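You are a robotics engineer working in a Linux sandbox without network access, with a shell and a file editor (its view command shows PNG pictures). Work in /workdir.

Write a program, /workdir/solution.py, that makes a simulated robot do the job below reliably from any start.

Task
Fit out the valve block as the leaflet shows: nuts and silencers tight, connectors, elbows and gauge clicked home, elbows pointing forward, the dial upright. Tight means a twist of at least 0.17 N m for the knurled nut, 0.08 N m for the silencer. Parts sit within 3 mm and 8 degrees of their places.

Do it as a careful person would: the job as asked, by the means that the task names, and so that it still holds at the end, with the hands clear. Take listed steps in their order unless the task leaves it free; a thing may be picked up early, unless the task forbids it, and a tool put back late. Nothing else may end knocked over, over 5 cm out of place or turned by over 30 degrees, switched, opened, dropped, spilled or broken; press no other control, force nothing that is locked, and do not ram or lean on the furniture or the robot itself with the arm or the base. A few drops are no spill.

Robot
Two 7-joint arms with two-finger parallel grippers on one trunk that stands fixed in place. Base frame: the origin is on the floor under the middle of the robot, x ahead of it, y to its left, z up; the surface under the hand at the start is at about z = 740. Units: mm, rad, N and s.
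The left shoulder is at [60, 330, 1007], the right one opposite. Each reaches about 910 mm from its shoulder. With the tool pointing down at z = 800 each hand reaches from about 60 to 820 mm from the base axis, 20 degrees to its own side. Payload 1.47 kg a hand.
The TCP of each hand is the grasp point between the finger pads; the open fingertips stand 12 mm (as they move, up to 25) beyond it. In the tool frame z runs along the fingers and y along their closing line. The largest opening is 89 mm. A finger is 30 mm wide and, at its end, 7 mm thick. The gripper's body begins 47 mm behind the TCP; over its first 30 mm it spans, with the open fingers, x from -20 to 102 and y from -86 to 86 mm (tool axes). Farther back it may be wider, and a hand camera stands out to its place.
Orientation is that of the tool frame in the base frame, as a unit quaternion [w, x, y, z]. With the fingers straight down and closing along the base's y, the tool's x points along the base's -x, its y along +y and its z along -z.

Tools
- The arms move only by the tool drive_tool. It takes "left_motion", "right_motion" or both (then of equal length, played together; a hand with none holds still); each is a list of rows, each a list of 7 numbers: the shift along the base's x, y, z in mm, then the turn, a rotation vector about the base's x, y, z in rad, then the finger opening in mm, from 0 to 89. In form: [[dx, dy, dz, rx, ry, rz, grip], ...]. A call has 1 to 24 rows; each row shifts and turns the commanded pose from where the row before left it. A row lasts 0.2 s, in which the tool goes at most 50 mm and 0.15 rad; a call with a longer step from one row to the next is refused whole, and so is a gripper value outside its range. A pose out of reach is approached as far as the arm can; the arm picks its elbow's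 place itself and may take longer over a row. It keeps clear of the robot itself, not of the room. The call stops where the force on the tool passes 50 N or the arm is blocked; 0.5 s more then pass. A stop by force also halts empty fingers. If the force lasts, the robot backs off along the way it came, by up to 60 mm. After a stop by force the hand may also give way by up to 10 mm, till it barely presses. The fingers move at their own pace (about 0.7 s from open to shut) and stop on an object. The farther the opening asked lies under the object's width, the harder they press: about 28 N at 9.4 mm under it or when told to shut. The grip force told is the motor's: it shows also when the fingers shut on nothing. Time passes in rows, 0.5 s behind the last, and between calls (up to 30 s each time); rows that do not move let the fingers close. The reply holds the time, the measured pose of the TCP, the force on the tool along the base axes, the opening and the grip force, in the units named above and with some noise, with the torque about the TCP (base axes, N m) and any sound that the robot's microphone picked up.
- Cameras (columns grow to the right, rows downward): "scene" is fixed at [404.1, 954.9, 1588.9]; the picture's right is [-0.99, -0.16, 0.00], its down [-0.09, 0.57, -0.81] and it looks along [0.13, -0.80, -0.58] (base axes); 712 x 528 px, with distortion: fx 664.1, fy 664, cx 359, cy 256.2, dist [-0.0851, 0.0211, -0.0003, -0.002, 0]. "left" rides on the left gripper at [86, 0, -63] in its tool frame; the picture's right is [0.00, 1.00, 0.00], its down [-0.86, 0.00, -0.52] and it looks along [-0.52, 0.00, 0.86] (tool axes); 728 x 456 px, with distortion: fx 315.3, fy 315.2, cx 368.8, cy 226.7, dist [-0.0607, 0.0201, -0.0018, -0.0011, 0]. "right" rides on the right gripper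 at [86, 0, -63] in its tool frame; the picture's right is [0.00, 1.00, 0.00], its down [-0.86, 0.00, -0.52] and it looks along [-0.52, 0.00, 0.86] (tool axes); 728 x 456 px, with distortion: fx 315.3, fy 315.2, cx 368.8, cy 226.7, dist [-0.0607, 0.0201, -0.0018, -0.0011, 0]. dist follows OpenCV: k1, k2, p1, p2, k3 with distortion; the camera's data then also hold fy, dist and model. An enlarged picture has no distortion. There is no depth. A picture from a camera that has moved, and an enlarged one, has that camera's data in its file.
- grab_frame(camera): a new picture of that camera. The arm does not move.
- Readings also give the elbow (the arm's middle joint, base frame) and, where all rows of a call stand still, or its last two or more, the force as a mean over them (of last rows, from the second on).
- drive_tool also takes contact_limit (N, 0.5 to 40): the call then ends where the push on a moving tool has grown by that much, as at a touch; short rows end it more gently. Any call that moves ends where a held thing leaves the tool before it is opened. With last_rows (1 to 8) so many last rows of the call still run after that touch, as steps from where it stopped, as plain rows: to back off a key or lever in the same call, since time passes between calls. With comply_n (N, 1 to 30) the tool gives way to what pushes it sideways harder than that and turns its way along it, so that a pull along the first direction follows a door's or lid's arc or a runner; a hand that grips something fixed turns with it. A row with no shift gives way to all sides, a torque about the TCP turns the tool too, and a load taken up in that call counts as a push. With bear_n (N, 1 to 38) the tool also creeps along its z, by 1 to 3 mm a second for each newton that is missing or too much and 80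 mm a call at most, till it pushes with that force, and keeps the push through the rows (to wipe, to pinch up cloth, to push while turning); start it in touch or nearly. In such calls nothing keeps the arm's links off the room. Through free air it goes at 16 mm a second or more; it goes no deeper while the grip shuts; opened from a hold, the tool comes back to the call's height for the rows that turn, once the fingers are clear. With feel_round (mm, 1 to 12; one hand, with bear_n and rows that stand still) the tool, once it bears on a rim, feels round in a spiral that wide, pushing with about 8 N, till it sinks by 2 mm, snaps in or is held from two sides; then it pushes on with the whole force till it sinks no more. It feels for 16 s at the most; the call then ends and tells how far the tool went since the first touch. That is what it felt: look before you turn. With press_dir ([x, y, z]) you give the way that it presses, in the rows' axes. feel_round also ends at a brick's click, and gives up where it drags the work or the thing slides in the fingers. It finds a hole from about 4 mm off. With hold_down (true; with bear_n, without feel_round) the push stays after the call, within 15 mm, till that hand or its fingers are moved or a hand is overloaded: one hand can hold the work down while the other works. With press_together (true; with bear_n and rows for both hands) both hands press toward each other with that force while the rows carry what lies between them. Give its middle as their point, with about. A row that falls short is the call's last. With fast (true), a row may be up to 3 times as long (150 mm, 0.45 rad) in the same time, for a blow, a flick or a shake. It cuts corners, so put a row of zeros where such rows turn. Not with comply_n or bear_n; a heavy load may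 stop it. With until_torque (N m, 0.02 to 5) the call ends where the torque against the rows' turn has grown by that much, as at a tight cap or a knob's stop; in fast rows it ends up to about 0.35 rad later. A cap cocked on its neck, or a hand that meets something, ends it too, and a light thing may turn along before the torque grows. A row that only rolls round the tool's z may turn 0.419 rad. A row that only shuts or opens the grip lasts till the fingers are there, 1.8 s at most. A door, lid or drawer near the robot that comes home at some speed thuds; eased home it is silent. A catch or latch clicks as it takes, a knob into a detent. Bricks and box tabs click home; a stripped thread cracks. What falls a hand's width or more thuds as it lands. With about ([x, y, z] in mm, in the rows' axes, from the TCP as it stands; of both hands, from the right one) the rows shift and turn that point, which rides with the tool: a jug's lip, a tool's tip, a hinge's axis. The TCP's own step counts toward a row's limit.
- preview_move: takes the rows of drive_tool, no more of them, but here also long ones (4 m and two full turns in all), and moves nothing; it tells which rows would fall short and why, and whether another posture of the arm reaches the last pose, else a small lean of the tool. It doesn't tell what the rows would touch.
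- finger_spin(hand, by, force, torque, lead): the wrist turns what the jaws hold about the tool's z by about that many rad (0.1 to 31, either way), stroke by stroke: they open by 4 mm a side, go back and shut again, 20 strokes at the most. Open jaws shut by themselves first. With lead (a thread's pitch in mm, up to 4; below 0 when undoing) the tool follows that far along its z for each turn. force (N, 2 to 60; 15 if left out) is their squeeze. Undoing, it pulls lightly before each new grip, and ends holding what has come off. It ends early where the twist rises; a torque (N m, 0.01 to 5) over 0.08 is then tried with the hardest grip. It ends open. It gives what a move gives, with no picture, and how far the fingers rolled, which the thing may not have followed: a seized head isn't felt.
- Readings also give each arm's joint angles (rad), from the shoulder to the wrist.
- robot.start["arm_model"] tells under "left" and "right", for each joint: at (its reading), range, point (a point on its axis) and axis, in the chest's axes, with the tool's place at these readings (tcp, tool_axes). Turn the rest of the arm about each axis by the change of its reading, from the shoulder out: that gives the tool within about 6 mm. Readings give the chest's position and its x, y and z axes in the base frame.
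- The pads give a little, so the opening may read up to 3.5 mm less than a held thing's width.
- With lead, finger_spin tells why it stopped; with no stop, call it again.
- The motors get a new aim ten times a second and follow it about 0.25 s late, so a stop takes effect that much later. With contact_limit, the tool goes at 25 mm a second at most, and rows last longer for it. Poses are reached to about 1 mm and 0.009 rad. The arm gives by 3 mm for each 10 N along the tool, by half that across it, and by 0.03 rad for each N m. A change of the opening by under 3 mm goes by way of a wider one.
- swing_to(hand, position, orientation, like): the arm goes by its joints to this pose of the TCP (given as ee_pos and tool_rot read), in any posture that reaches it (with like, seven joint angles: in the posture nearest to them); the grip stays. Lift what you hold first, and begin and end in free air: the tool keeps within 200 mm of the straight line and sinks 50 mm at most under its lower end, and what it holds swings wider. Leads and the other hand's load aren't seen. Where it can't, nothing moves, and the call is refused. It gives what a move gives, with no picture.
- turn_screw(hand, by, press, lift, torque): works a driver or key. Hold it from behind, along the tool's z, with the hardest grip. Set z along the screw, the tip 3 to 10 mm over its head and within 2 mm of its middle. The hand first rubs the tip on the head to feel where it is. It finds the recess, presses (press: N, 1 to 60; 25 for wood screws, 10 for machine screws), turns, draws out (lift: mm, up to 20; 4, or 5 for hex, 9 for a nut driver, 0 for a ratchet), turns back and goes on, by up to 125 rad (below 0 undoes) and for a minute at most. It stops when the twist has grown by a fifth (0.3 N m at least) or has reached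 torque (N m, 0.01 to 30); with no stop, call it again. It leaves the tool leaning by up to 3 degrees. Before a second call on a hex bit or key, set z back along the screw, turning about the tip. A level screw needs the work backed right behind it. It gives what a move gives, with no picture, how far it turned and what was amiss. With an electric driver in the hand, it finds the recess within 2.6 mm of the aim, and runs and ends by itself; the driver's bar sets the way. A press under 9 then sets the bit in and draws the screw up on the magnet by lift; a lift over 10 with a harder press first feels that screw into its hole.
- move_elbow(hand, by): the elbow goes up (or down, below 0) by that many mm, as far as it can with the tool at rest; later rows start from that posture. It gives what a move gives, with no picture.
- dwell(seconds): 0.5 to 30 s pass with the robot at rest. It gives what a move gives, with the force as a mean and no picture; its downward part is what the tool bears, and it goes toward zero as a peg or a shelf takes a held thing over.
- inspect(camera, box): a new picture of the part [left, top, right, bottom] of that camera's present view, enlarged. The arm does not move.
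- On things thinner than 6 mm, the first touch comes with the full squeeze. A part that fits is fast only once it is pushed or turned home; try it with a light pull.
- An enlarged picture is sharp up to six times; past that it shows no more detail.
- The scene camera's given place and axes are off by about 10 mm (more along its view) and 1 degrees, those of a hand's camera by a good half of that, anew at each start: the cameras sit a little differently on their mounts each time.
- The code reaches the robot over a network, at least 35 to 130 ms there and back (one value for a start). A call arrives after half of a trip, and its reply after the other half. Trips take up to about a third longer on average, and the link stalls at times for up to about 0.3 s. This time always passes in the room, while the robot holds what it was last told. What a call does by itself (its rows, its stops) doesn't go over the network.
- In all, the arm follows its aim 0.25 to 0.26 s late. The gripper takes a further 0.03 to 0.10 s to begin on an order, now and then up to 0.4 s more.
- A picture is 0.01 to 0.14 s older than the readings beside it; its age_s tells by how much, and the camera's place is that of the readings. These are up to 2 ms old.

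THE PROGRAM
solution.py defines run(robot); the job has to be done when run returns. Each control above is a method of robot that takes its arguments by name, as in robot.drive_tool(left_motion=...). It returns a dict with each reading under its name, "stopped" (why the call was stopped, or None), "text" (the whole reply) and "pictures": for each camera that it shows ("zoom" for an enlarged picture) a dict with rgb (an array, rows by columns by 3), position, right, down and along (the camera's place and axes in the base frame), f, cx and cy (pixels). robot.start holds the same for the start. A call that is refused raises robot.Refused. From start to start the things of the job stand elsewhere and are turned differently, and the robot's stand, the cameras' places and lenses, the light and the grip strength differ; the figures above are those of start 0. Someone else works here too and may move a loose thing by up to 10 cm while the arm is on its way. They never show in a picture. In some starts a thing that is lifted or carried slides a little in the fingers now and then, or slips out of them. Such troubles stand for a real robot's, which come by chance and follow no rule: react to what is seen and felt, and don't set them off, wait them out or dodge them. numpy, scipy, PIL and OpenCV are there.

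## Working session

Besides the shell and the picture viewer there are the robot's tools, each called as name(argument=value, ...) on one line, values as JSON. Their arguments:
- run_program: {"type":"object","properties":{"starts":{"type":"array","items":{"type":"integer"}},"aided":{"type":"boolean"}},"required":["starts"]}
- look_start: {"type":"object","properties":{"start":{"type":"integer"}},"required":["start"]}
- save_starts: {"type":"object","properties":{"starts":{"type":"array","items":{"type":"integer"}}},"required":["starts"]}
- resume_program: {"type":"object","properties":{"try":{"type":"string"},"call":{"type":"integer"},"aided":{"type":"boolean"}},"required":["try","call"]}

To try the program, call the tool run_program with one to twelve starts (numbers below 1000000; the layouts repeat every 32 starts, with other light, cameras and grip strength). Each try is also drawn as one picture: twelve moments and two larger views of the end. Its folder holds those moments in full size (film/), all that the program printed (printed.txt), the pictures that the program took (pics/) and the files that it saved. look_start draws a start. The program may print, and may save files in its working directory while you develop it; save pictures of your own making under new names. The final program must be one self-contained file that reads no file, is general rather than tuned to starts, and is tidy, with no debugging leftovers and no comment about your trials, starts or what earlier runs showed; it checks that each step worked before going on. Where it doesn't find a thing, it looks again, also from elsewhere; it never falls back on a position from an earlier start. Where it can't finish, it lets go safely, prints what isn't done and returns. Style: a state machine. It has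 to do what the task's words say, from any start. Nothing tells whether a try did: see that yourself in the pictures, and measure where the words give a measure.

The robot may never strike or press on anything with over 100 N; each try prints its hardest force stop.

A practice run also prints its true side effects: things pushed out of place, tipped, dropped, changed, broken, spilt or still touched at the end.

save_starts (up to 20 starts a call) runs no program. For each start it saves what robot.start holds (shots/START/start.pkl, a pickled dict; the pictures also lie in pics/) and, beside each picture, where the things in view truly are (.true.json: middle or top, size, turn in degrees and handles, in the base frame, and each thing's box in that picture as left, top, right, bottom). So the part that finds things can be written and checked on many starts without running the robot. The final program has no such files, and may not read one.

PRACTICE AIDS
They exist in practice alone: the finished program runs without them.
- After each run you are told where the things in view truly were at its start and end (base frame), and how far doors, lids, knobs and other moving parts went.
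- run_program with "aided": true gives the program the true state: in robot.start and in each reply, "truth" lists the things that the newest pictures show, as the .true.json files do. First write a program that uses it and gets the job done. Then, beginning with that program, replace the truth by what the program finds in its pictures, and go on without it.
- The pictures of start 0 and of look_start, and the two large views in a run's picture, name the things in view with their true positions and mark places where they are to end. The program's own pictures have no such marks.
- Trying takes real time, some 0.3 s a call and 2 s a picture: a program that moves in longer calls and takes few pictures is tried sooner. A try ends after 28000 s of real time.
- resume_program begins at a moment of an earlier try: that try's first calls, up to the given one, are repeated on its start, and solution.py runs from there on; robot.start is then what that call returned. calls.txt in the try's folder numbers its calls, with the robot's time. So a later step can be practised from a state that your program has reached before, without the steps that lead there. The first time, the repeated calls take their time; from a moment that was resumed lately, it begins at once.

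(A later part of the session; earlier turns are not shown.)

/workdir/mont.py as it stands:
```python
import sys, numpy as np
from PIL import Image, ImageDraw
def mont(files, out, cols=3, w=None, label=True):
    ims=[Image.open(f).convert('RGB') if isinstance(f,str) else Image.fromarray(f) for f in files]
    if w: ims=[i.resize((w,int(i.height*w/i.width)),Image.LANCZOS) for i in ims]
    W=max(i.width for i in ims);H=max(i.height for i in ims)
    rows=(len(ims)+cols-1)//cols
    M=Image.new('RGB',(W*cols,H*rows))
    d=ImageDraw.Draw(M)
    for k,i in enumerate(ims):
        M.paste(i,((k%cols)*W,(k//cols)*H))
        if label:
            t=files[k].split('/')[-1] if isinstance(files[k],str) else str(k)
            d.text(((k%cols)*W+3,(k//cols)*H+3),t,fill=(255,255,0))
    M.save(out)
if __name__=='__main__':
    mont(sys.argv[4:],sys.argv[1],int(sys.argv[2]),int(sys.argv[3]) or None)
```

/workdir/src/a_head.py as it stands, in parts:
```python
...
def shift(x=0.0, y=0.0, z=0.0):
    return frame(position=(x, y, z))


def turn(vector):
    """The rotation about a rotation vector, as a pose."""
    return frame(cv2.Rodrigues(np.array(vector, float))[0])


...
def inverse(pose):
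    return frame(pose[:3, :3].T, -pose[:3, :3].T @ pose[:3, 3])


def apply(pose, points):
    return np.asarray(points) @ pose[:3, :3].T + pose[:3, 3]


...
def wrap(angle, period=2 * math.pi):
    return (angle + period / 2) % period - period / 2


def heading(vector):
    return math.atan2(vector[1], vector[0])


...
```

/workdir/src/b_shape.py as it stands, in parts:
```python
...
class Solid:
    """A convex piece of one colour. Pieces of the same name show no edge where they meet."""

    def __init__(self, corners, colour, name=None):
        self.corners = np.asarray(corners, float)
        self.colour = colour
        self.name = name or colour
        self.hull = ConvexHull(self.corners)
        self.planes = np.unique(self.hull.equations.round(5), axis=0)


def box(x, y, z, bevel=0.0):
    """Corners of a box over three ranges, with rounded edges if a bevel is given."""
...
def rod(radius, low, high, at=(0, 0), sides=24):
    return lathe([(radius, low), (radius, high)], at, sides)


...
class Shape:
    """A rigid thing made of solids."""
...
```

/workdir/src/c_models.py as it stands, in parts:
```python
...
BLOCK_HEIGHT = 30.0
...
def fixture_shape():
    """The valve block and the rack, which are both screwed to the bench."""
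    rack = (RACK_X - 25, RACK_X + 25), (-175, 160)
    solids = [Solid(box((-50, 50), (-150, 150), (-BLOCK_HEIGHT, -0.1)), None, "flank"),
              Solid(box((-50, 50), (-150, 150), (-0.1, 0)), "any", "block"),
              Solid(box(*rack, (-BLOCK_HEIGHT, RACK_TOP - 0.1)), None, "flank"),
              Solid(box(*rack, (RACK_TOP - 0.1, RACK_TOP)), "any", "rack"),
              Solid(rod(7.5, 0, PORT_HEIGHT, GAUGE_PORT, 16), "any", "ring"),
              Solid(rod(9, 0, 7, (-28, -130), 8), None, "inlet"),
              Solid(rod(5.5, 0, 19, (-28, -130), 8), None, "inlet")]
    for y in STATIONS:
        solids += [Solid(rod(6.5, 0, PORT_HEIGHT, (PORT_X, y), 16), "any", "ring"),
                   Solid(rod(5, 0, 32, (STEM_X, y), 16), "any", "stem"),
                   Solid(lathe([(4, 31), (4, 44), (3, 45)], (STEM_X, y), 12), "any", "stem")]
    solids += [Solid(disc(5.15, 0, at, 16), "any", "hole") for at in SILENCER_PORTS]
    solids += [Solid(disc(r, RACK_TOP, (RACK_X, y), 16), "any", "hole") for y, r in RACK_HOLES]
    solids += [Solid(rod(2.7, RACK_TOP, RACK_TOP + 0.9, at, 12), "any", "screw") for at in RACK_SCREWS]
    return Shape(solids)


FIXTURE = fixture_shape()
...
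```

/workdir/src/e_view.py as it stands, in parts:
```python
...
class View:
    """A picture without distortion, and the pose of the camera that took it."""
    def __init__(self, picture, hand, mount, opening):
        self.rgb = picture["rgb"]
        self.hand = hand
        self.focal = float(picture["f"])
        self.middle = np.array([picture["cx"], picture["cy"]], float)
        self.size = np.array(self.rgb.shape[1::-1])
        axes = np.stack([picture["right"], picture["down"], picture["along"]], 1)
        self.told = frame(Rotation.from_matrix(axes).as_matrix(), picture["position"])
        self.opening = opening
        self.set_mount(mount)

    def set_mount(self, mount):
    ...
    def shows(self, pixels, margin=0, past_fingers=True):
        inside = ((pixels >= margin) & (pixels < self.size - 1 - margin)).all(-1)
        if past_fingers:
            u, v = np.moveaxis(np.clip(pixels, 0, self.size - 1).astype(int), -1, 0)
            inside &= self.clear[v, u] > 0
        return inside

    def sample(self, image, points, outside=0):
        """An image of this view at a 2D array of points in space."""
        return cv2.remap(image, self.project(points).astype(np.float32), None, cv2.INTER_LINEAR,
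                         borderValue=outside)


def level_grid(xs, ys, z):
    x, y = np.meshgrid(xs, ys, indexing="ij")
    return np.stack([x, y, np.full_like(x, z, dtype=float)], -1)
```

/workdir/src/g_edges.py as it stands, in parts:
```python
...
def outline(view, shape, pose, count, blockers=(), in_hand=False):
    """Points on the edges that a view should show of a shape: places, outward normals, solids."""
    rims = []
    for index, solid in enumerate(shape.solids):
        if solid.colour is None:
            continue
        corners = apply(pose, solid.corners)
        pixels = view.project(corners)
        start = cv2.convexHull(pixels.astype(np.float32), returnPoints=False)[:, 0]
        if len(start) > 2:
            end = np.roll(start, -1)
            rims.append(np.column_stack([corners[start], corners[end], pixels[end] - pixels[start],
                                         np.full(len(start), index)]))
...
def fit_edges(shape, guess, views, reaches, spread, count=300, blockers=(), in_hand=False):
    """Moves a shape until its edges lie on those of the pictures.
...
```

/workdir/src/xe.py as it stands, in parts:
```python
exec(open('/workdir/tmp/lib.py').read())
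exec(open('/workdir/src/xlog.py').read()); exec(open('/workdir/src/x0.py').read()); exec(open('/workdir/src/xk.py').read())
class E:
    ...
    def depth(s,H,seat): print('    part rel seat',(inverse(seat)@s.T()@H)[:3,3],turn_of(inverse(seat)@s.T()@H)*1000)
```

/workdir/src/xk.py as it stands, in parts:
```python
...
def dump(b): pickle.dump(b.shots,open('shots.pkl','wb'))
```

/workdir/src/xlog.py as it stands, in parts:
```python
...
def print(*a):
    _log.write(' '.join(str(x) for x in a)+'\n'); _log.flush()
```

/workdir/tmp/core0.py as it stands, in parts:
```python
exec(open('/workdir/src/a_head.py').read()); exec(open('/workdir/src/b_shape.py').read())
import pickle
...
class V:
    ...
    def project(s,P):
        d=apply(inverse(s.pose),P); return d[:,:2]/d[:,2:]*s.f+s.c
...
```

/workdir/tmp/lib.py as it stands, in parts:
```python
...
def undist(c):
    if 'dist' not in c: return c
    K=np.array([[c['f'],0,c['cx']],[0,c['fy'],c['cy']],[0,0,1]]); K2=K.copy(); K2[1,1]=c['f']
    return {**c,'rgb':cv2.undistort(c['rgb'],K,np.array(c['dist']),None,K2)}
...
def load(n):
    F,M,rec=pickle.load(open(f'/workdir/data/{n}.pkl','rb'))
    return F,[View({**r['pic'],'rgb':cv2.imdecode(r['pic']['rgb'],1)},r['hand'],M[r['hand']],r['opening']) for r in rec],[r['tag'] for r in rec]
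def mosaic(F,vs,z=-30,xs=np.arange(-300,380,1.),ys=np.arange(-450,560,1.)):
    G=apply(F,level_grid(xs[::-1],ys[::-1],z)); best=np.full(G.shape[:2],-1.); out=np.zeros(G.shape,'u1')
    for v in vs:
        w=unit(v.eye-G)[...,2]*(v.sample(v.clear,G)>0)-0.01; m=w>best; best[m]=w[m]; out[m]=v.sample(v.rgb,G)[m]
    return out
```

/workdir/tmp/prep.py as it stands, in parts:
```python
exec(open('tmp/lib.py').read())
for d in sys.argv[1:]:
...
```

View /workdir/tmp/m.png

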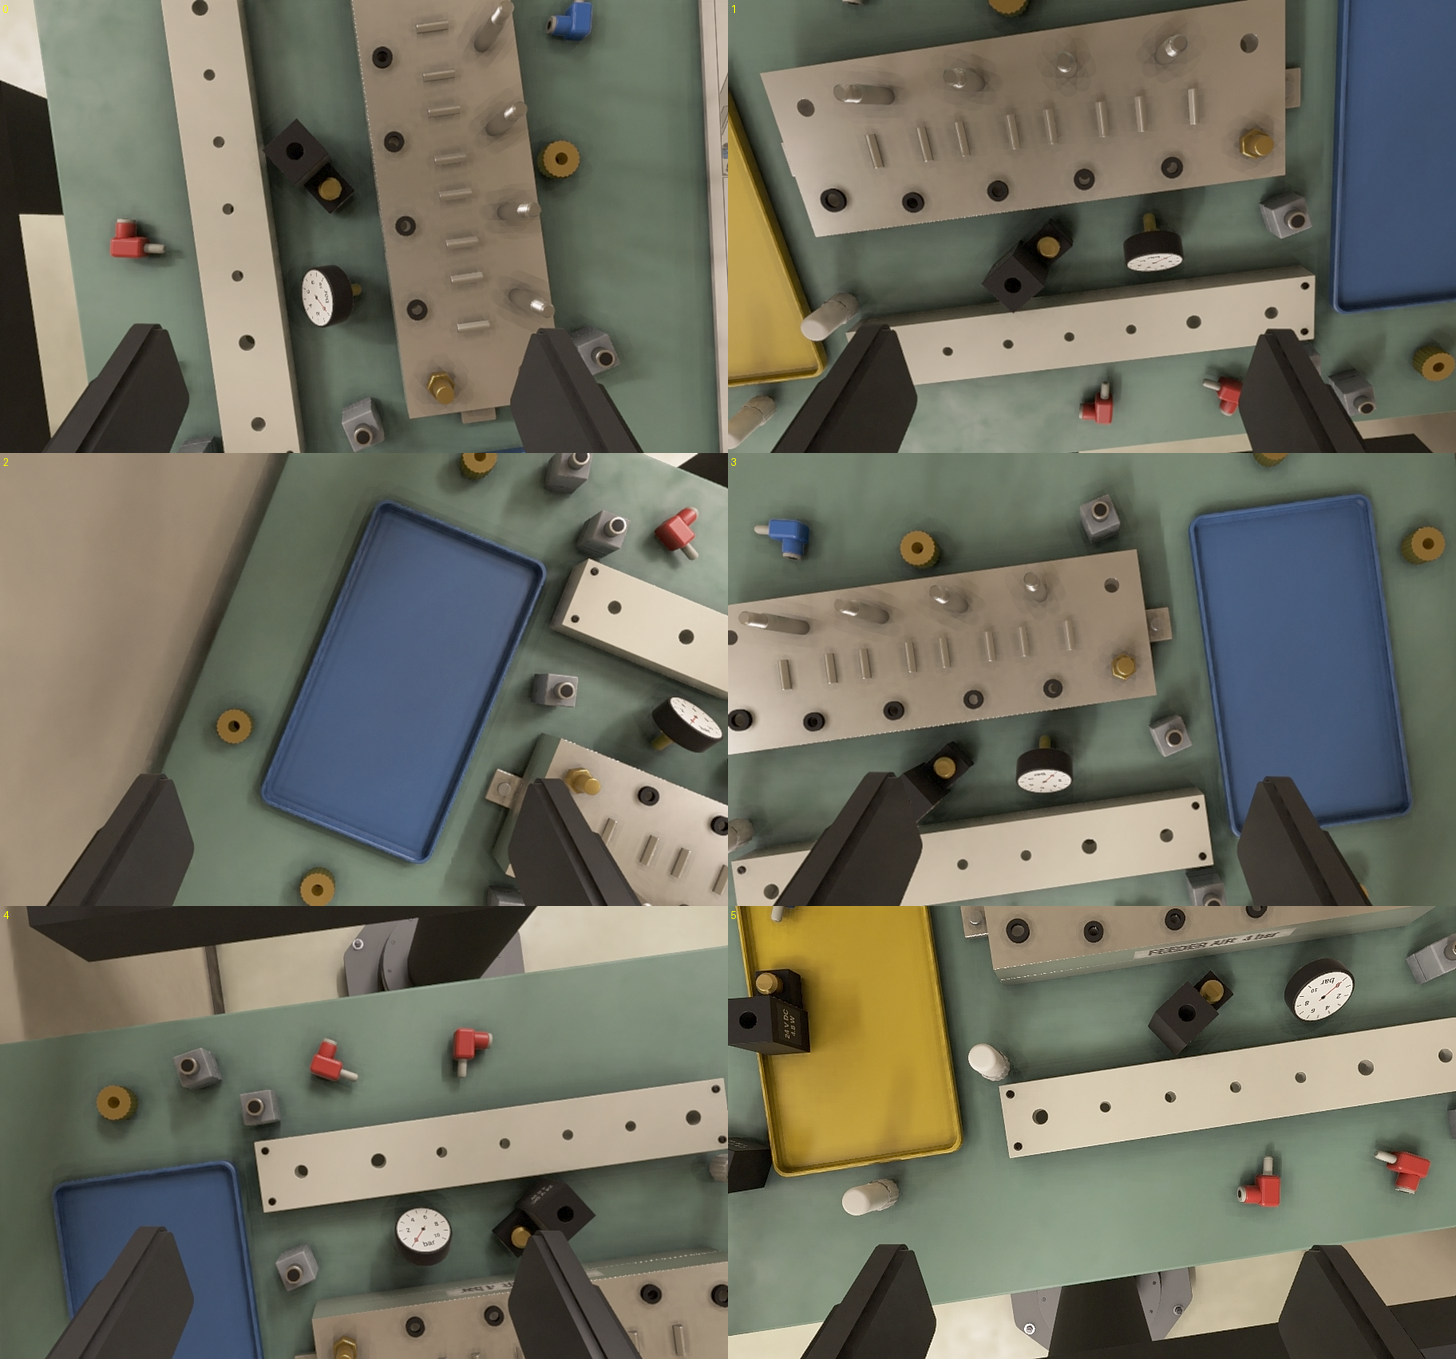

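```bash
cd /workdir; cat > tmp/a.py <<'E'
exec(open('tmp/lib.py').read())
ims=[]
def grid(im,xs,ys,step):
    im=np.ascontiguousarray((255*(im/255.)**0.7).astype('u1'))
    for i,x in enumerate(xs[::-1]):
        if abs(wrap(x,step))<1e-6: cv2.line(im,(0,i),(im.shape[1],i),(255,0,0),1) if False else None; cv2.putText(im,'%d'%x,(0,i),0,0.35,(255,255,0)); im[i,::6]=(255,0,0)
    for j,y in enumerate(ys[::-1]):
        if abs(wrap(y,step))<1e-6: cv2.putText(im,'%d'%y,(j,10),0,0.35,(255,255,0)); im[::6,j]=(255,0,0)
    return im
for n in (6,3,0,9):
    F,vs,tags=load(n)
    for k in (4,9):
        xs,ys=np.arange(-1100,-500,2.),np.arange(-700,0,2.)
        ims.append(grid(mosaic(F,[vs[k]],-770,xs,ys),xs,ys,100))
mont(ims,'tmp/m.png',4,None)
E
python3 tmp/a.py; python3 -c "
import pickle,numpy as np
np.set_printoptions(suppress=True,precision=1)
F=pickle.load(open('/workdir/tmp/Fs.pkl','rb'))
print([ (k,F[k][:2,3]) for k in (F if isinstance(F,dict) else range(len(F)))])"
```

```text
[(0, array([ 661.1, -143.9])), (1, array([ 520.2, -195.6])), (2, array([478.3, -88. ])), (3, array([672.3, -94.9])), (4, array([ 670.5, -193.3])), (5, array([616.7, -90.9])), (6, array([ 518.9, -143.9])), (7, array([ 623. , -182.6])), (8, array([ 621.4, -192.2])), (9, array([ 573.3, -149.2])), (10, array([630. , -88.7])), (11, array([569. , -90.6])), (12, array([ 665.6, -137.7])), (13, array([ 617.4, -134.4])), (14, array([ 566. , -138.8])), (15, array([571.6, -86.6]))]
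```

View /workdir/tmp/m.png

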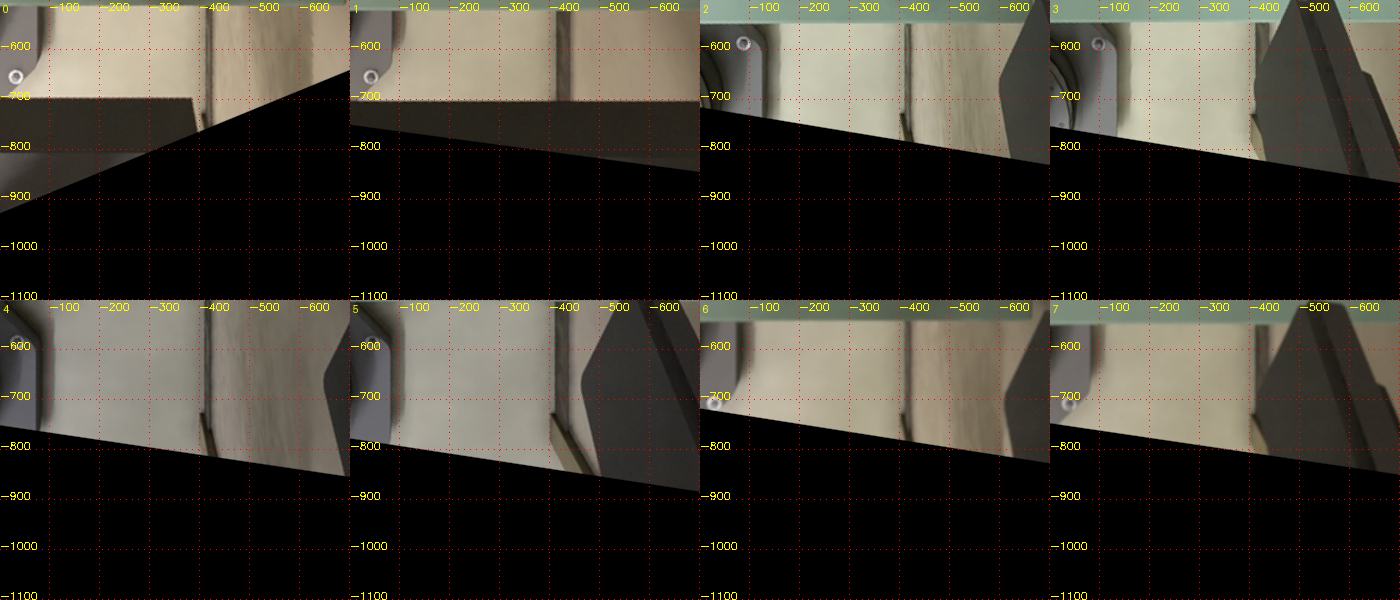

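```bash
cd /workdir; cat > tmp/a.py <<'E'
exec(open('tmp/lib.py').read())
for n in (0,2,3,4,5,6,7,8,9,10,11):
    F,vs,tags=load(n)
    out={'left':[],'right':[]}
    for v in vs:
        R=apply(F,level_grid(np.arange(-170,-130,3.),np.arange(-160,150,3.),-10)); B=apply(F,level_grid(np.arange(-265,-190,3.),np.arange(-390,400,3.),-30))
        r=[]
        for G in (R,B):
            m=v.shows(v.project(G)); r+=list(np.median(v.sample(v.rgb,G)[m],0)) if m.sum()>50 else [np.nan]*3
        out[v.hand].append(r)
    for h in out:
        a=np.array(out[h]); m=np.nanmedian(a,0)
        print(n,h[0],m.astype(int),'bench/rack',m[3:]/m[:3],'rackG',a[:,1][~np.isnan(a[:,1])].astype(int),'benchG',a[:,4][~np.isnan(a[:,4])].astype(int))
E
python3 tmp/a.py
```

```text
0 l [163 163 156  84 110 104] bench/rack [0.52 0.68 0.67] rackG [177 163 187 163 176 164 160 155] benchG [114 109 129 102 119 101 112 109]
0 r [140 134 124  66  81  74] bench/rack [0.47 0.6  0.6 ] rackG [135 125 141 132 126 137 137 133] benchG [80 82 93 86 75 67 73 84]
2 l [215 205 183 109 132 113] bench/rack [0.51 0.64 0.62] rackG [208 201 212 202 209 188 203 209] benchG [125 139 140 141 137 118  83 128]
2 r [196 191 173 106 130 113] bench/rack [0.54 0.68 0.65] rackG [167 183 191 207 171 192 198 197] benchG [108 132 128 143 115 135  99 133]
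3 l [176 170 146  98 122 102] bench/rack [0.56 0.72 0.7 ] rackG [170 171 187 172 185 165 162 162] benchG [118 122 138 122 131 115 121 124]
3 r [178 174 149  96 120 101] bench/rack [0.54 0.69 0.68] rackG [174 174 182 179 167 169 164 181] benchG [109 126 130 123 118 100 102 124]
4 l [197 191 175 100 126 111] bench/rack [0.51 0.66 0.63] rackG [183 208 201 177 198 192 191 181] benchG [105 142 134 109 132 125 127 124]
4 r [190 186 170  88 111  98] bench/rack [0.47 0.6  0.58] rackG [177 184 190 192 187 195 182 185] benchG [111 120 120 121  95  77  89 112]
5 l [177 168 144  89 108  88] bench/rack [0.5  0.64 0.61] rackG [174 177 164 167 172 170 159 159] benchG [108 118 110 108 112  94 102 106]
5 r [174 164 138  86 101  83] bench/rack [0.5  0.62 0.6 ] rackG [162 163 178 168 163 187 166 158] benchG [ 99 109 114 115 103  99 100 100]
6 l [190 174 144 100 115  92] bench/rack [0.53 0.66 0.64] rackG [173 169 170 170 175 176 178 196] benchG [103 116 116 118 115  95 108 122]
6 r [173 156 131  87  94  77] bench/rack [0.5  0.61 0.59] rackG [142 152 148 160 175 193 169 148] benchG [ 75 112 100 108  85  95  69  94]
7 l [183 176 161  90 112 100] bench/rack [0.49 0.64 0.62] rackG [190 172 187 166 175 177 184 162] benchG [120 118 126 103 115 109 110 105]
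7 r [178 166 148  79  96  83] bench/rack [0.45 0.58 0.56] rackG [163 157 178 162 170 173 169 155] benchG [ 96 104 119 109  93  74  64  96]
8 l [164 160 143  81 102  90] bench/rack [0.5  0.64 0.63] rackG [160 164 156 165 156 161 182 160] benchG [ 95 109 101 104 101  93 114 104]
8 r [159 152 131  77  93  78] bench/rack [0.48 0.61 0.6 ] rackG [150 154 147 159 145 185 177 146] benchG [ 87 101  96  96  70  90  99  84]
9 l [169 153 131  80  93  77] bench/rack [0.47 0.61 0.59] rackG [155 159 138 151 151 159 150 161] benchG [96 97 80 82 94 95 70 93]
9 r [157 144 122  72  84  69] bench/rack [0.46 0.58 0.57] rackG [142 134 148 139 161 159 144] benchG [95 83 85 94 80 59 67 85]
10 l [167 155 135  86 102  87] bench/rack [0.51 0.66 0.65] rackG [150 149 159 163 152 165 160 139] benchG [ 96 102 112 111 103 102 100  95]
10 r [159 149 130  82 100  85] bench/rack [0.52 0.67 0.66] rackG [146 147 158 153 149 152 150 145] benchG [100 103 109 107 101  82  84  98]
11 l [166 157 140  85 104  91] bench/rack [0.51 0.66 0.65] rackG [154 166 161 147 173 166 151 140] benchG [ 92 111 109 100 112 104 105  92]
11 r [154 152 138  76  98  87] bench/rack [0.49 0.64 0.63] rackG [136 150 147 155 156 154 150 154] benchG [ 76 106  96 105  97 105  84  99]
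```

```bash
cd /workdir; cat > tmp/a.py <<'E'
exec(open('tmp/lib.py').read())
ims=[]
def grid(im,xs,ys,step):
    im=np.ascontiguousarray((255*(im/255.)**0.7).astype('u1'))
    for i,x in enumerate(xs[::-1]):
        if abs(wrap(x,step))<1e-6: cv2.putText(im,'%d'%x,(0,i),0,0.35,(255,0,0)); im[i,::8]=(255,0,0)
    for j,y in enumerate(ys[::-1]):
        if abs(wrap(y,step))<1e-6: cv2.putText(im,'%d'%y,(j,10),0,0.35,(255,0,0)); im[::8,j]=(255,0,0)
    return im
F,vs,tags=load(6)
xs,ys=np.arange(-180,90,1/3.),np.arange(140,350,1/3.)
G=lambda z:apply(F,level_grid(xs[::-1],ys[::-1],z))
for z in (-24,-22,-20,-18,-16,-14):
    ms=[];
    for v in vs[14:]:
        im=v.sample(v.rgb,G(z)).astype(float); ok=v.sample(v.clear,G(z))>0
        ms.append(np.where(ok,(im[...,0]>1.6*im[...,2]+10),np.nan))
    m=np.nanmin(ms,0)>0
    m=cv2.morphologyEx(m.astype('u1'),cv2.MORPH_OPEN,np.ones((5,5)))
    cs=max(cv2.findContours(m,0,1)[0],key=cv2.contourArea); print(z,np.array(cv2.minAreaRect(cs)[1])/3,cv2.minAreaRect(cs)[2])
ims.append(grid(mosaic(F,[vs[18]],-18,xs,ys),xs,ys,20))
xs,ys=np.arange(-70,70,1/3.),np.arange(-180,0,1/3.)
a=grid(mosaic(F,[vs[8]],0,xs,ys),xs,ys,10)
b=grid(mosaic(F,[vs[8]],-25,xs,ys),xs,ys,10)
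ims.append(np.vstack([a,b]))
xs,ys=np.arange(-270,330,.75),np.arange(350,560,.75)
ims.append(grid(mosaic(F,vs[17:],-26,xs,ys),xs,ys,30))
mont(ims,'tmp/m.png',3,None)
E
python3 tmp/a.py 2>&1 | grep -v Warn
```

```text
-24 [241.15 137.84] 89.86919403076172
-22 [241. 137.] 90.0
-20 [240.33 135.  ] 90.0
-18 [239.33 133.  ] 90.0
-16 [237.67 130.33] 90.0
-14 [236. 128.] 90.0
```

View /workdir/tmp/m.png

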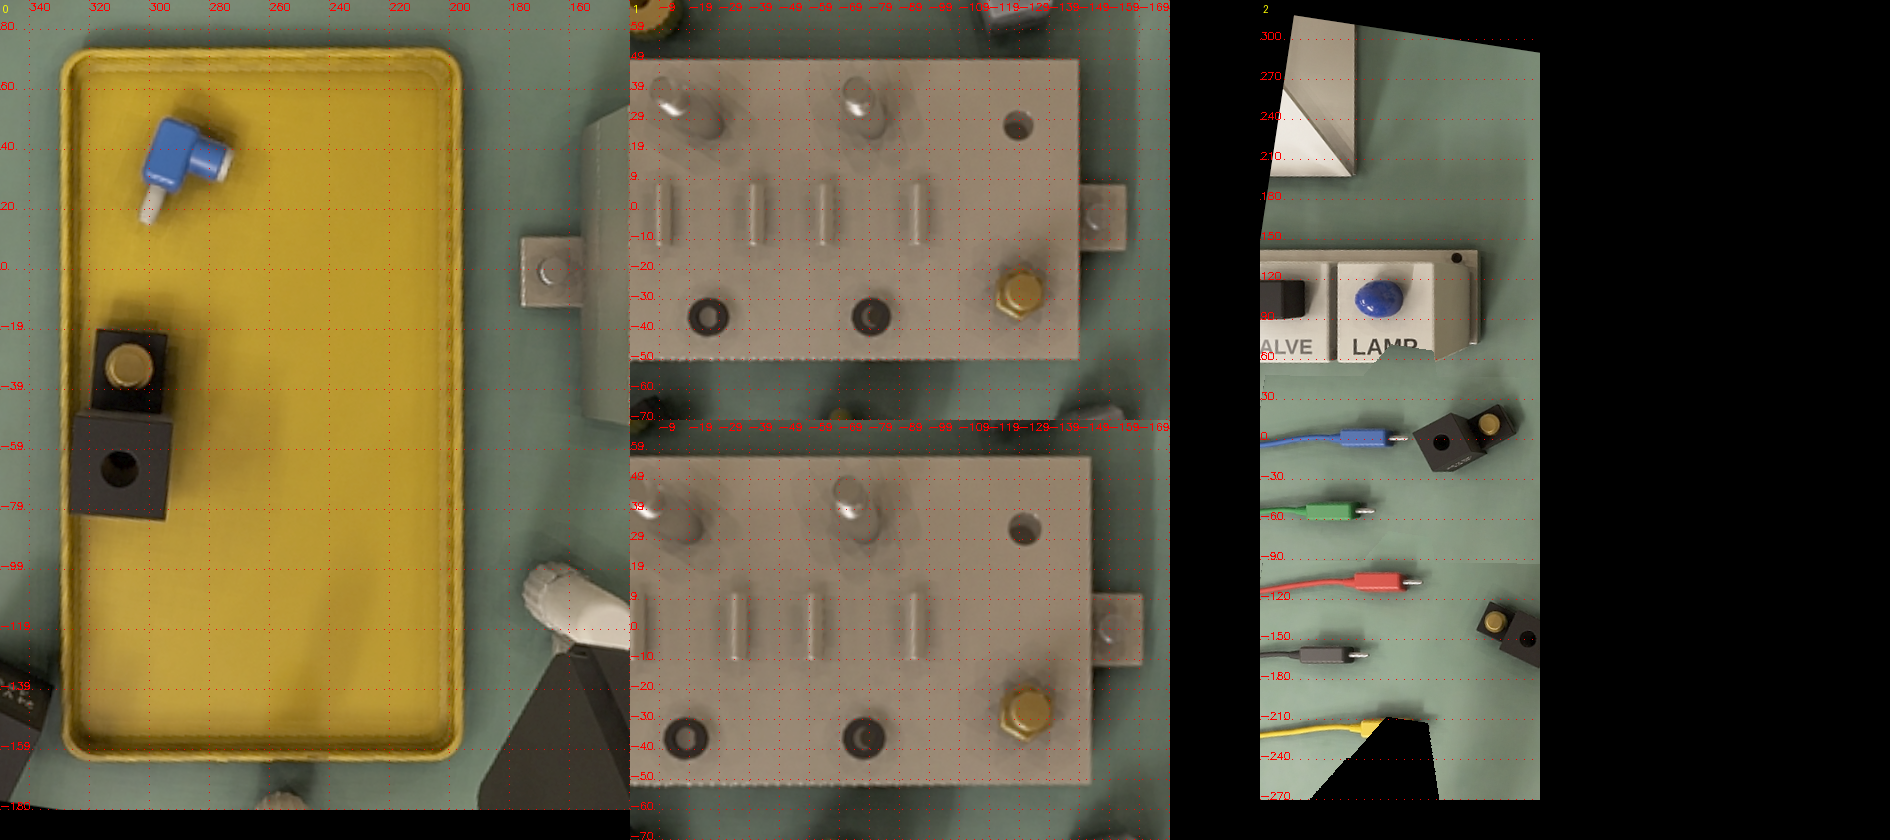

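```bash
cd /workdir; cat > tmp/a.py <<'E'
exec(open('tmp/lib.py').read())
from scipy.optimize import minimize
F,vs,tags=load(3)
def plane(p,us,ws):
    L=F@shift(p[0],p[1],-30)@turn(p[2]*Z)@turn(p[3]*Y)
    u,w=np.meshgrid(us,ws); return apply(L,np.stack([0*u,u,w],-1))
def cost(p):
    G=plane(p,np.arange(200,-200,-1.),np.arange(120,5,-1.)); a=[]
    for v in vs:
        g=v.sample(v.rgb,G).astype('f4').mean(2); g=cv2.GaussianBlur(g,(0,0),1.5)-cv2.GaussianBlur(g,(0,0),6); m=cv2.erode(v.sample(v.clear,G),np.ones((25,25)))>0
        if m.sum()>3000: a.append((g,m))
    s=[]
    for (g,m),(h,k) in itertools.combinations(a,2):
        mm=m&k
        if mm.sum()>2000: s.append(np.corrcoef(g[mm],h[mm])[0,1])
    return -np.mean(s)
for lean in (0.2,0.3,0.4,0.5,0.6): print(lean,cost([185,-28,-0.09,lean]))
b=min((0.2,0.3,0.4,0.5,0.6),key=lambda l:cost([185,-28,-0.09,l]))
r=minimize(lambda q:cost([185+q[0],-28,-0.09+q[1]/100,b+q[2]/100]),[0,0,0],method='Nelder-Mead',options=dict(initial_simplex=np.vstack([np.zeros(3),2*np.eye(3)]),maxfev=70)); q=r.x; p=[185+q[0],-28,-0.09+q[1]/100,b+q[2]/100]; print(p,r.fun)
us,ws=np.arange(240,-240,-.5),np.arange(340,-20,-.5)
G=plane(p,us,ws)
st=pickle.load(open('shots/3/start.pkl','rb'))
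v0=View(undist(st['pictures']['scene']),'x',np.eye(4),89)
ims=[v0.sample(v0.rgb,G),vs[0].sample(vs[0].rgb,G)//2+vs[7].sample(vs[7].rgb,G)//2]
for im in ims: im[::100,::4]=(255,0,0); im[::4,80::100]=(255,0,0)
mont(ims,'tmp/m.png',2,None)
E
python3 tmp/a.py 2>&1 | grep -v Warn
```

```text
0.2 -0.44215962775246315
0.3 -0.5422821414520606
0.4 -0.5778769361855911
0.5 -0.19027038277980068
0.6 -0.014499502597107333
[np.float64(179.12617413558965), -28, np.float64(-0.09201239928930499), np.float64(0.5169624342428857)] -0.9722142143530932
```

View /workdir/tmp/m.png

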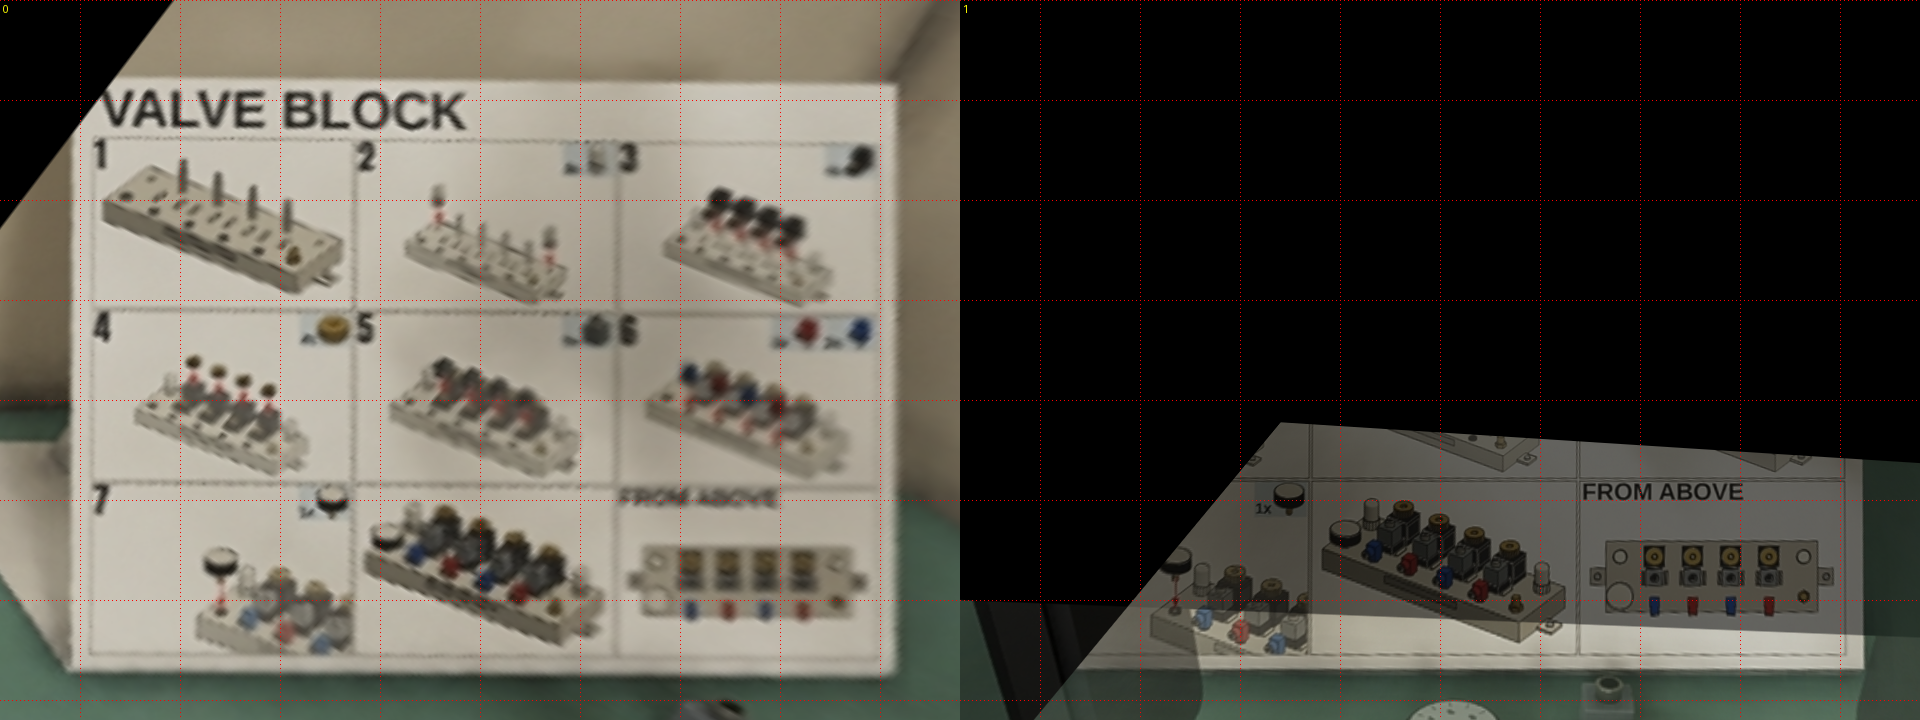

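```bash
cd /workdir; python3 - <<'E'
s=open('src/c_models.py').read()
s=s.replace('''              Solid(rod(9, 0, 7, (-28, -130), 8), None, "inlet"),
              Solid(rod(5.5, 0, 19, (-28, -130), 8), None, "inlet")]''','''              Solid(rod(9.5, 0, 7, (-28, -130), 8), "busy", edged=False),
              Solid(rod(6, 0, 19, (-28, -130), 8), "busy", edged=False),
              Solid(box((-12, 12), (-170, 170), (-BLOCK_HEIGHT, -24)), "metal", edged=False)]''')
s=s.replace('''(-BLOCK_HEIGHT, -0.1)), None, "flank")''','''(-BLOCK_HEIGHT, -0.1)), "metal", edged=False)''')
s=s.replace('''(-0.1, 0)), "any", "block")''','''(-0.1, 0)), "metal", "top")''')
s=s.replace('''RACK_TOP - 0.1)), None, "flank")''','''RACK_TOP - 0.1)), "cream", edged=False)''')
s=s.replace('''RACK_TOP)), "any", "rack")''','''RACK_TOP)), "cream", "top")''')
s=s.replace('"any", "ring"','"black"').replace('"any", "stem"','"metal", "stem"').replace('"any", "hole"','"dark"').replace('"any", "screw"','"dark"')
s=s.rstrip('\n')+'''
BENCH = Shape([Solid(box((-273, 500), (-403, 800), (-60, -BLOCK_HEIGHT)), "bench")])
# The controller and the plugs of its leads.
BYSTANDERS = Shape([Solid(box((55, 145), (395, 750), (-BLOCK_HEIGHT, 35)), "busy")] + [
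    Solid(box((x - 11, x + 11), (y, 750), (-BLOCK_HEIGHT, -16)), "busy")
    for x, y in ((1, 449), (-54, 474), (-107, 439), (-162, 479), (-215, 482))])
# The wall, its light switch and the wiring chart.
ROOM = Shape([Solid(box((-900, 600), (-500, -417), (-BLOCK_HEIGHT, 900)), "busy"),
              Solid(box((-680, -560), (-420, -395), (340, 470)), "busy"),
              Solid(box((195, 400), (485, 900), (-BLOCK_HEIGHT, 270)), "busy")])

# The frames of the leaflet and the trays lie on the bench: under the page's lower edge, and in the middle.
PAGE = shift(z=4.5) @ turn(math.radians(30) * Y)
LEAFLET = Shape([Solid(apply(PAGE, box((0, 0.1), (-210, 210), (0, 297))), "busy", "page"),
                 Solid(np.vstack([apply(PAGE, box((0.1, 8), (-210, 210), (0, 297))),
                                  box((0.5, 165), (-210, 210), (0, 1))]), "busy", edged=False)])
ELBOWS_ON_PAGE = apply(PAGE, [(0, y, 31.5) for y in (-105.5, -124.7, -143.9, -163)])
TRAY_FLOOR, TRAY_RIM = 4.0, 10.0


def tray_shape(colour):
    rounded = np.vstack([rod(10, 0, TRAY_RIM, (x, y), 16) for x in (-110, 110) for y in (-57, 57)])
    solids = [Solid(rounded * (1, 1, TRAY_FLOOR / TRAY_RIM), colour)]
    for side in (-1, 1):
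        solids += [Solid(rounded[side * rounded[:, 0] > 115], colour), Solid(rounded[side * rounded[:, 1] > 62], colour)]
    return Shape(solids)


TRAYS = {colour: tray_shape(colour) for colour in ("yellow", "navy")}


'''
open('src/c_models.py','w').write(s)
s=open('src/b_shape.py').read()
s=s.replace('''    """A convex piece of one colour. Pieces of the same name show no edge where they meet."""

    def __init__(self, corners, colour, name=None):''','''    """A convex piece of one colour. Pieces of the same name show no edge where they meet."""

    def __init__(self, corners, colour, name=None, edged=True):''').replace('''        self.name = name or colour
''','''        self.name = name or colour
        self.edged = edged
''')
open('src/b_shape.py','w').write(s)
s=open('src/g_edges.py').read()
s=s.replace("if solid.colour is None:","if not solid.edged:")
open('src/g_edges.py','w').write(s)
s=open('src/c_parts.py').read()
s=s.replace('"any", "hole"','"dark"')
open('src/c_parts.py','w').write(s)
E
cat > src/f_colour.py <<'E'
# ------------------------------------------------------------------------------------ colours

BENCH_RGB = np.array([86.0, 106.0, 92.0])
# Mean and spread of log brightness, log red over green and log blue over green, once the bench has BENCH_RGB.
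COLOURS = {
    "bench": ((4.55, -0.18, -0.12), (0.35, 0.045, 0.04)),
    "yellow": ((4.55, 0.17, -0.95), (0.30, 0.06, 0.15)),
    "navy": ((4.55, -0.38, 0.30), (0.30, 0.08, 0.07)),
    "cream": ((5.00, 0.03, -0.10), (0.30, 0.04, 0.04)),
    "metal": ((4.75, 0.02, -0.10), (0.45, 0.09, 0.06)),
    "dark": ((3.70, 0.05, -0.10), (0.70, 0.15, 0.20)),
    "black": ((3.50, 0.03, -0.02), (0.32, 0.07, 0.08)),
    "brass": ((4.25, 0.26, -0.62), (0.35, 0.08, 0.18)),
    "grey": ((4.50, 0.01, 0.00), (0.35, 0.04, 0.045)),
    "white": ((5.05, 0.04, -0.06), (0.30, 0.04, 0.05)),
    "pale": ((4.85, 0.03, -0.06), (0.35, 0.07, 0.08)),
    "red": ((4.35, 0.85, -0.08), (0.35, 0.17, 0.10)),
    "blue": ((4.55, -0.45, 0.42), (0.35, 0.10, 0.09)),
    "busy": ((0, 0, 0), (99, 99, 99)),
}
PALETTE = list(COLOURS)
TONE_MEANS, TONE_SPREADS = np.float32(list(COLOURS.values())).transpose(1, 0, 2)


def tones(rgb, tint):
    logs = np.log(rgb * np.float32(tint) + 10)
    return np.stack([logs.mean(-1), logs[..., 0] - logs[..., 1], logs[..., 2] - logs[..., 1]], -1)


def likeness(tone, colour):
    """The log likelihood of tones under colours, given by their places in the palette: 0 at best."""
    misfit = (tone - TONE_MEANS[colour]) / TONE_SPREADS[colour]
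    return -0.5 * np.einsum("...k,...k", misfit, misfit)


def camera_tint(views, fixture):
    """The factors that give the front strip of the bench its known colour in one camera's pictures."""
    strip = apply(fixture, level_grid(np.arange(-265, -185, 4.0), np.arange(-390, 400, 4.0), -BLOCK_HEIGHT))
    return BENCH_RGB / np.median(np.vstack([v.sample(v.rgb, strip)[v.shows(v.project(strip))] for v in views]), 0)


class Evidence:
    """A view at half size, with the depth and the colour that the known things have in it."""

    def __init__(self, view, items):
        self.view = view
        width, height = view.size // 2
        small = cv2.resize(view.rgb[:2 * height, :2 * width], (width, height), interpolation=cv2.INTER_AREA)
        self.tones = tones(small, view.tint)
        self.likeness = np.array([likeness(self.tones, colour) for colour in range(len(PALETTE))])
        self.rays = np.float32(view.rays(2 * np.indices((width, height)).T + 0.5))
        self.depth = np.where(view.clear[:2 * height:2, :2 * width:2], 9e3, 0).astype(np.float32)
        self.depth[[0, -1]] = self.depth[:, [0, -1]] = 0
        self.colours = np.full((height, width), PALETTE.index("busy"))
        self.background = None
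        self.paint(items)

    def paint(self, items):
        """Adds things to what is known."""
        for shape, pose in items:
            for solid in shape.solids:
                pixels = np.clip(self.view.project(apply(pose, solid.corners)) / 2, 0, self.depth.shape[::-1])
                (left, top), (right, bottom) = pixels.min(0).astype(int), np.ceil(pixels.max(0)).astype(int)
                if left < right and top < bottom:
                    self.paint_solid(solid, pose, np.s_[top:bottom + 1, left:right + 1])
        self.background = np.full(self.depth.shape, -4.5, np.float32)
        for colour in np.flatnonzero(np.bincount(self.colours.ravel())):
            there = cv2.dilate(np.uint8(self.colours == colour), np.ones((3, 3))) > 0
            np.maximum(self.background, self.likeness[colour], out=self.background, where=there)

    def paint_solid(self, solid, pose, window):
        planes, rays = np.float32(solid.planes @ inverse(pose)), self.rays[window]
        slope = planes[:, :3] @ rays.reshape(-1, 3).T + np.float32(1e-12)
        reach = -np.float32(planes[:, :3] @ self.view.eye + planes[:, 3])[:, None] / slope
        enter = np.where(slope < 0, reach, 0).max(0).reshape(rays.shape[:2])
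        leave = np.where(slope > 0, reach, np.inf).min(0).reshape(rays.shape[:2])
        nearer = (enter < leave) & (enter < self.depth[window])
        self.depth[window][nearer] = enter[nearer]
        self.colours[window][nearer] = PALETTE.index(solid.colour)

    def locate(self, points):
        """The pixels of points, as indices into the flattened picture, and which points are in sight."""
        back = np.float32(inverse(self.view.pose))
        x, y, z = np.moveaxis(points @ back[:3, :3].T + back[:3, 3], -1, 0)
        scale = np.float32(self.view.focal / 2) / np.maximum(z, 1)
        height, width = self.depth.shape
        u, v = (np.clip(along * scale + np.float32(middle / 2 + 0.25), 0, size - 1).astype(np.int32)
                for along, middle, size in zip((x, y), self.view.middle, (width, height)))
        pixels = v * width + u
        return pixels, self.depth.ravel()[pixels] > np.maximum(z - 3, 0)

    def gain(self, colours, pixels):
        """How much better colours explain pixels than the known things do, from -1 to 1."""
        likes = self.likeness.reshape(len(PALETTE), -1)[colours, pixels]
        return np.clip((likes - self.background.ravel()[pixels]) / 2.5, -1, 1)


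def colour_drop(view, profile, colours):
    """Favours the places along lines across an outline where the shape's colour ends."""
    inside = np.exp(likeness(tones(profile, view.tint), np.array([PALETTE.index(c) for c in colours])[:, None]) / 3)
    return 0.2 + np.maximum(np.roll(inside, 4, 1) - np.roll(inside, -4, 1), 0)


E
python3 - <<'E'
s=open('/workdir/src/e_view.py').read()
s=s.replace("        self.opening = opening\n","        self.opening = opening\n        self.tint = np.ones(3)\n")
open('/workdir/src/e_view.py','w').write(s)
s=open('/workdir/tmp/lib.py').read()
s=s.replace("""    return F,[View({**r['pic'],'rgb':cv2.imdecode(r['pic']['rgb'],1)},r['hand'],M[r['hand']],r['opening']) for r in rec],[r['tag'] for r in rec]""","""    vs=[View({**r['pic'],'rgb':cv2.imdecode(r['pic']['rgb'],1)},r['hand'],M[r['hand']],r['opening']) for r in rec]
    for h in M:
        t=camera_tint([v for v in vs if v.hand==h],F)
        for v in vs:
            if v.hand==h: v.tint=t
    return F,vs,[r['tag'] for r in rec]
def truth(n):
    T={}
    for c in ('scene','left','right'):
        for t in json.load(open(f'/workdir/shots/{n}/pics/000_{c}.true.json'))['things']: T[(t['name'],tuple(t['centre']))]=t
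    return list(T.values())""")
open('/workdir/tmp/lib.py','w').write(s)
E
cat > src/h_layout.py <<'E'
# ----------------------------------------------------------------- the trays and the leaflet

def place_by_colour(views, fixture, colour, template, x_range, yaws):
    """Where on the bench a template of +1 (this colour) and -1 (any other) fits best, and how well."""
    cell = 3.0
    xs, ys = np.arange(*x_range, cell), np.arange(-560, 700, cell)
    grid = apply(fixture, level_grid(xs, ys, 6 - BLOCK_HEIGHT))
    votes, counts = np.zeros((2, len(xs), len(ys)), np.float32)
    for view in views:
        seen = view.sample(view.clear, grid)
        votes += seen * np.where(likeness(tones(view.sample(view.rgb, grid), view.tint), PALETTE.index(colour)) > -6, 1, -1)
        counts += seen
    votes /= np.maximum(counts, 1)
    offsets = level_grid(*[cell * np.arange(-76, 77)] * 2, 0)
    best = -1.0, None
    for yaw in yaws:
        kernel = np.float32(template(*np.moveaxis(apply(turn(-yaw * Z), offsets)[..., :2], -1, 0)))
        scores = cv2.filter2D(votes, -1, kernel / np.abs(kernel).sum(), borderType=cv2.BORDER_CONSTANT)
        i, j = np.unravel_index(scores.argmax(), scores.shape)
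        if scores[i, j] > best[0]:
            best = scores[i, j], fixture @ shift(xs[i], ys[j], -BLOCK_HEIGHT) @ turn(yaw * Z)
    return best


def fit_on_bench(shape, found, views, blockers):
    score, pose = found
    if score < 0.45:
        return None
    return fit_edges(shape, pose, views, (4, 2.5, 1.5), [4, 4, 0.01, 1e-4, 1e-4, 0.04], 400, blockers).pose


def find_tray(views, fixture, colour):
    def template(x, y):
        outside = np.maximum(np.abs(x) - 120, np.abs(y) - 67)
        return -np.sign(outside) * (np.abs(outside) < 12)

    found = place_by_colour(views, fixture, colour, template, (-300, 300), np.radians(np.arange(-90, 90, 3)))
    return fit_on_bench(TRAYS[colour], found, views, [(FIXTURE, fixture)])


def find_leaflet(views, fixture):
    def template(x, y):
        outside = np.maximum(-x, np.abs(y) - 210)
        return -np.sign(outside) * (outside < 15) * (x < 15)

    found = place_by_colour(views, fixture, "white", template, (60, 330), np.radians(np.arange(-30, 30, 1.5)))
    return fit_on_bench(LEAFLET, found, views, [(FIXTURE, fixture)])


def read_elbow_colours(view, leaflet):
    """The elbows' colours from left to right, as the leaflet's view from above has them. None if unclear."""
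    patch = np.array(list(itertools.product(np.arange(-4, 4.1), repeat=2))) @ PAGE[:3, 1:3].T
    points = apply(leaflet, ELBOWS_ON_PAGE[:, None] + patch)
    tone = tones(view.sample(view.rgb, points), view.tint)
    redness = np.clip(tone[..., 1] - tone[..., 2], -1, 1)
    redness = (redness * (np.abs(redness) > 0.45)).mean(1)
    if view.shows(view.project(points)).all() and np.abs(redness).min() > 0.08 and (redness > 0).sum() == 2:
        return ["red" if value > 0 else "blue" for value in redness]
    return None


E
cat > tmp/a.py <<'E'
exec(open('tmp/lib.py').read())
out={}
for n in (0,2,3,4,5,6,7,8,9,10,11):
    F,vs,tags=load(n); t=time.time()
    sv=[v for v,g in zip(vs,tags) if g=='survey']
    _p=place_by_colour; sc=[]
    def place_by_colour(*a): r=_p(*a); sc.append(round(float(r[0]),2)); return r
    T=[find_tray(sv,F,c) for c in TRAYS]+[find_leaflet(sv,F)]; place_by_colour=_p
    print(n,sc,[None if p is None else np.r_[(inverse(F)@p)[:2,3],np.degrees(heading((inverse(F)@p)[:3,0]))].round().astype(int).tolist() for p in T],'%.1f'%(time.time()-t),[''.join(c[0] for c in r) for r in (read_elbow_colours(v,T[2]) for v in vs) if r] if T[2] is not None else '')
    out[n]=T
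pickle.dump(out,open('tmp/layout.pkl','wb'))
E
python3 tmp/a.py
```

```text
Traceback (most recent call last):
  File "/workdir/tmp/a.py", line 8, in <module>
    T=[find_tray(sv,F,c) for c in TRAYS]+[find_leaflet(sv,F)]; place_by_colour=_p
       ~~~~~~~~~^^^^^^^^
  File "/workdir/src/h_layout.py", line 38, in find_tray
    return fit_on_bench(TRAYS[colour], found, views, [(FIXTURE, fixture)])
  File "/workdir/src/h_layout.py", line 29, in fit_on_bench
    return fit_edges(shape, pose, views, (4, 2.5, 1.5), [4, 4, 0.01, 1e-4, 1e-4, 0.04], 400, blockers).pose
           ~~~~~~~~~^^^^^^^^^^^^^^^^^^^^^^^^^^^^^^^^^^^^^^^^^^^^^^^^^^^^^^^^^^^^^^^^^^^^^^^^^^^^^^^^^^
  File "/workdir/src/g_edges.py", line 77, in fit_edges
    points, normals, owners = outline(view, shape, pose, count, blockers, in_hand)
                              ~~~~~~~^^^^^^^^^^^^^^^^^^^^^^^^^^^^^^^^^^^^^^^^^^^^^
  File "/workdir/src/g_edges.py", line 34, in outline
    return points[keep], normals[keep], owners[keep]
           ~~~~~~^^^^^^
IndexError: boolean index did not match indexed array along axis 0; size of axis is 0 but size of corresponding boolean axis is 400
```

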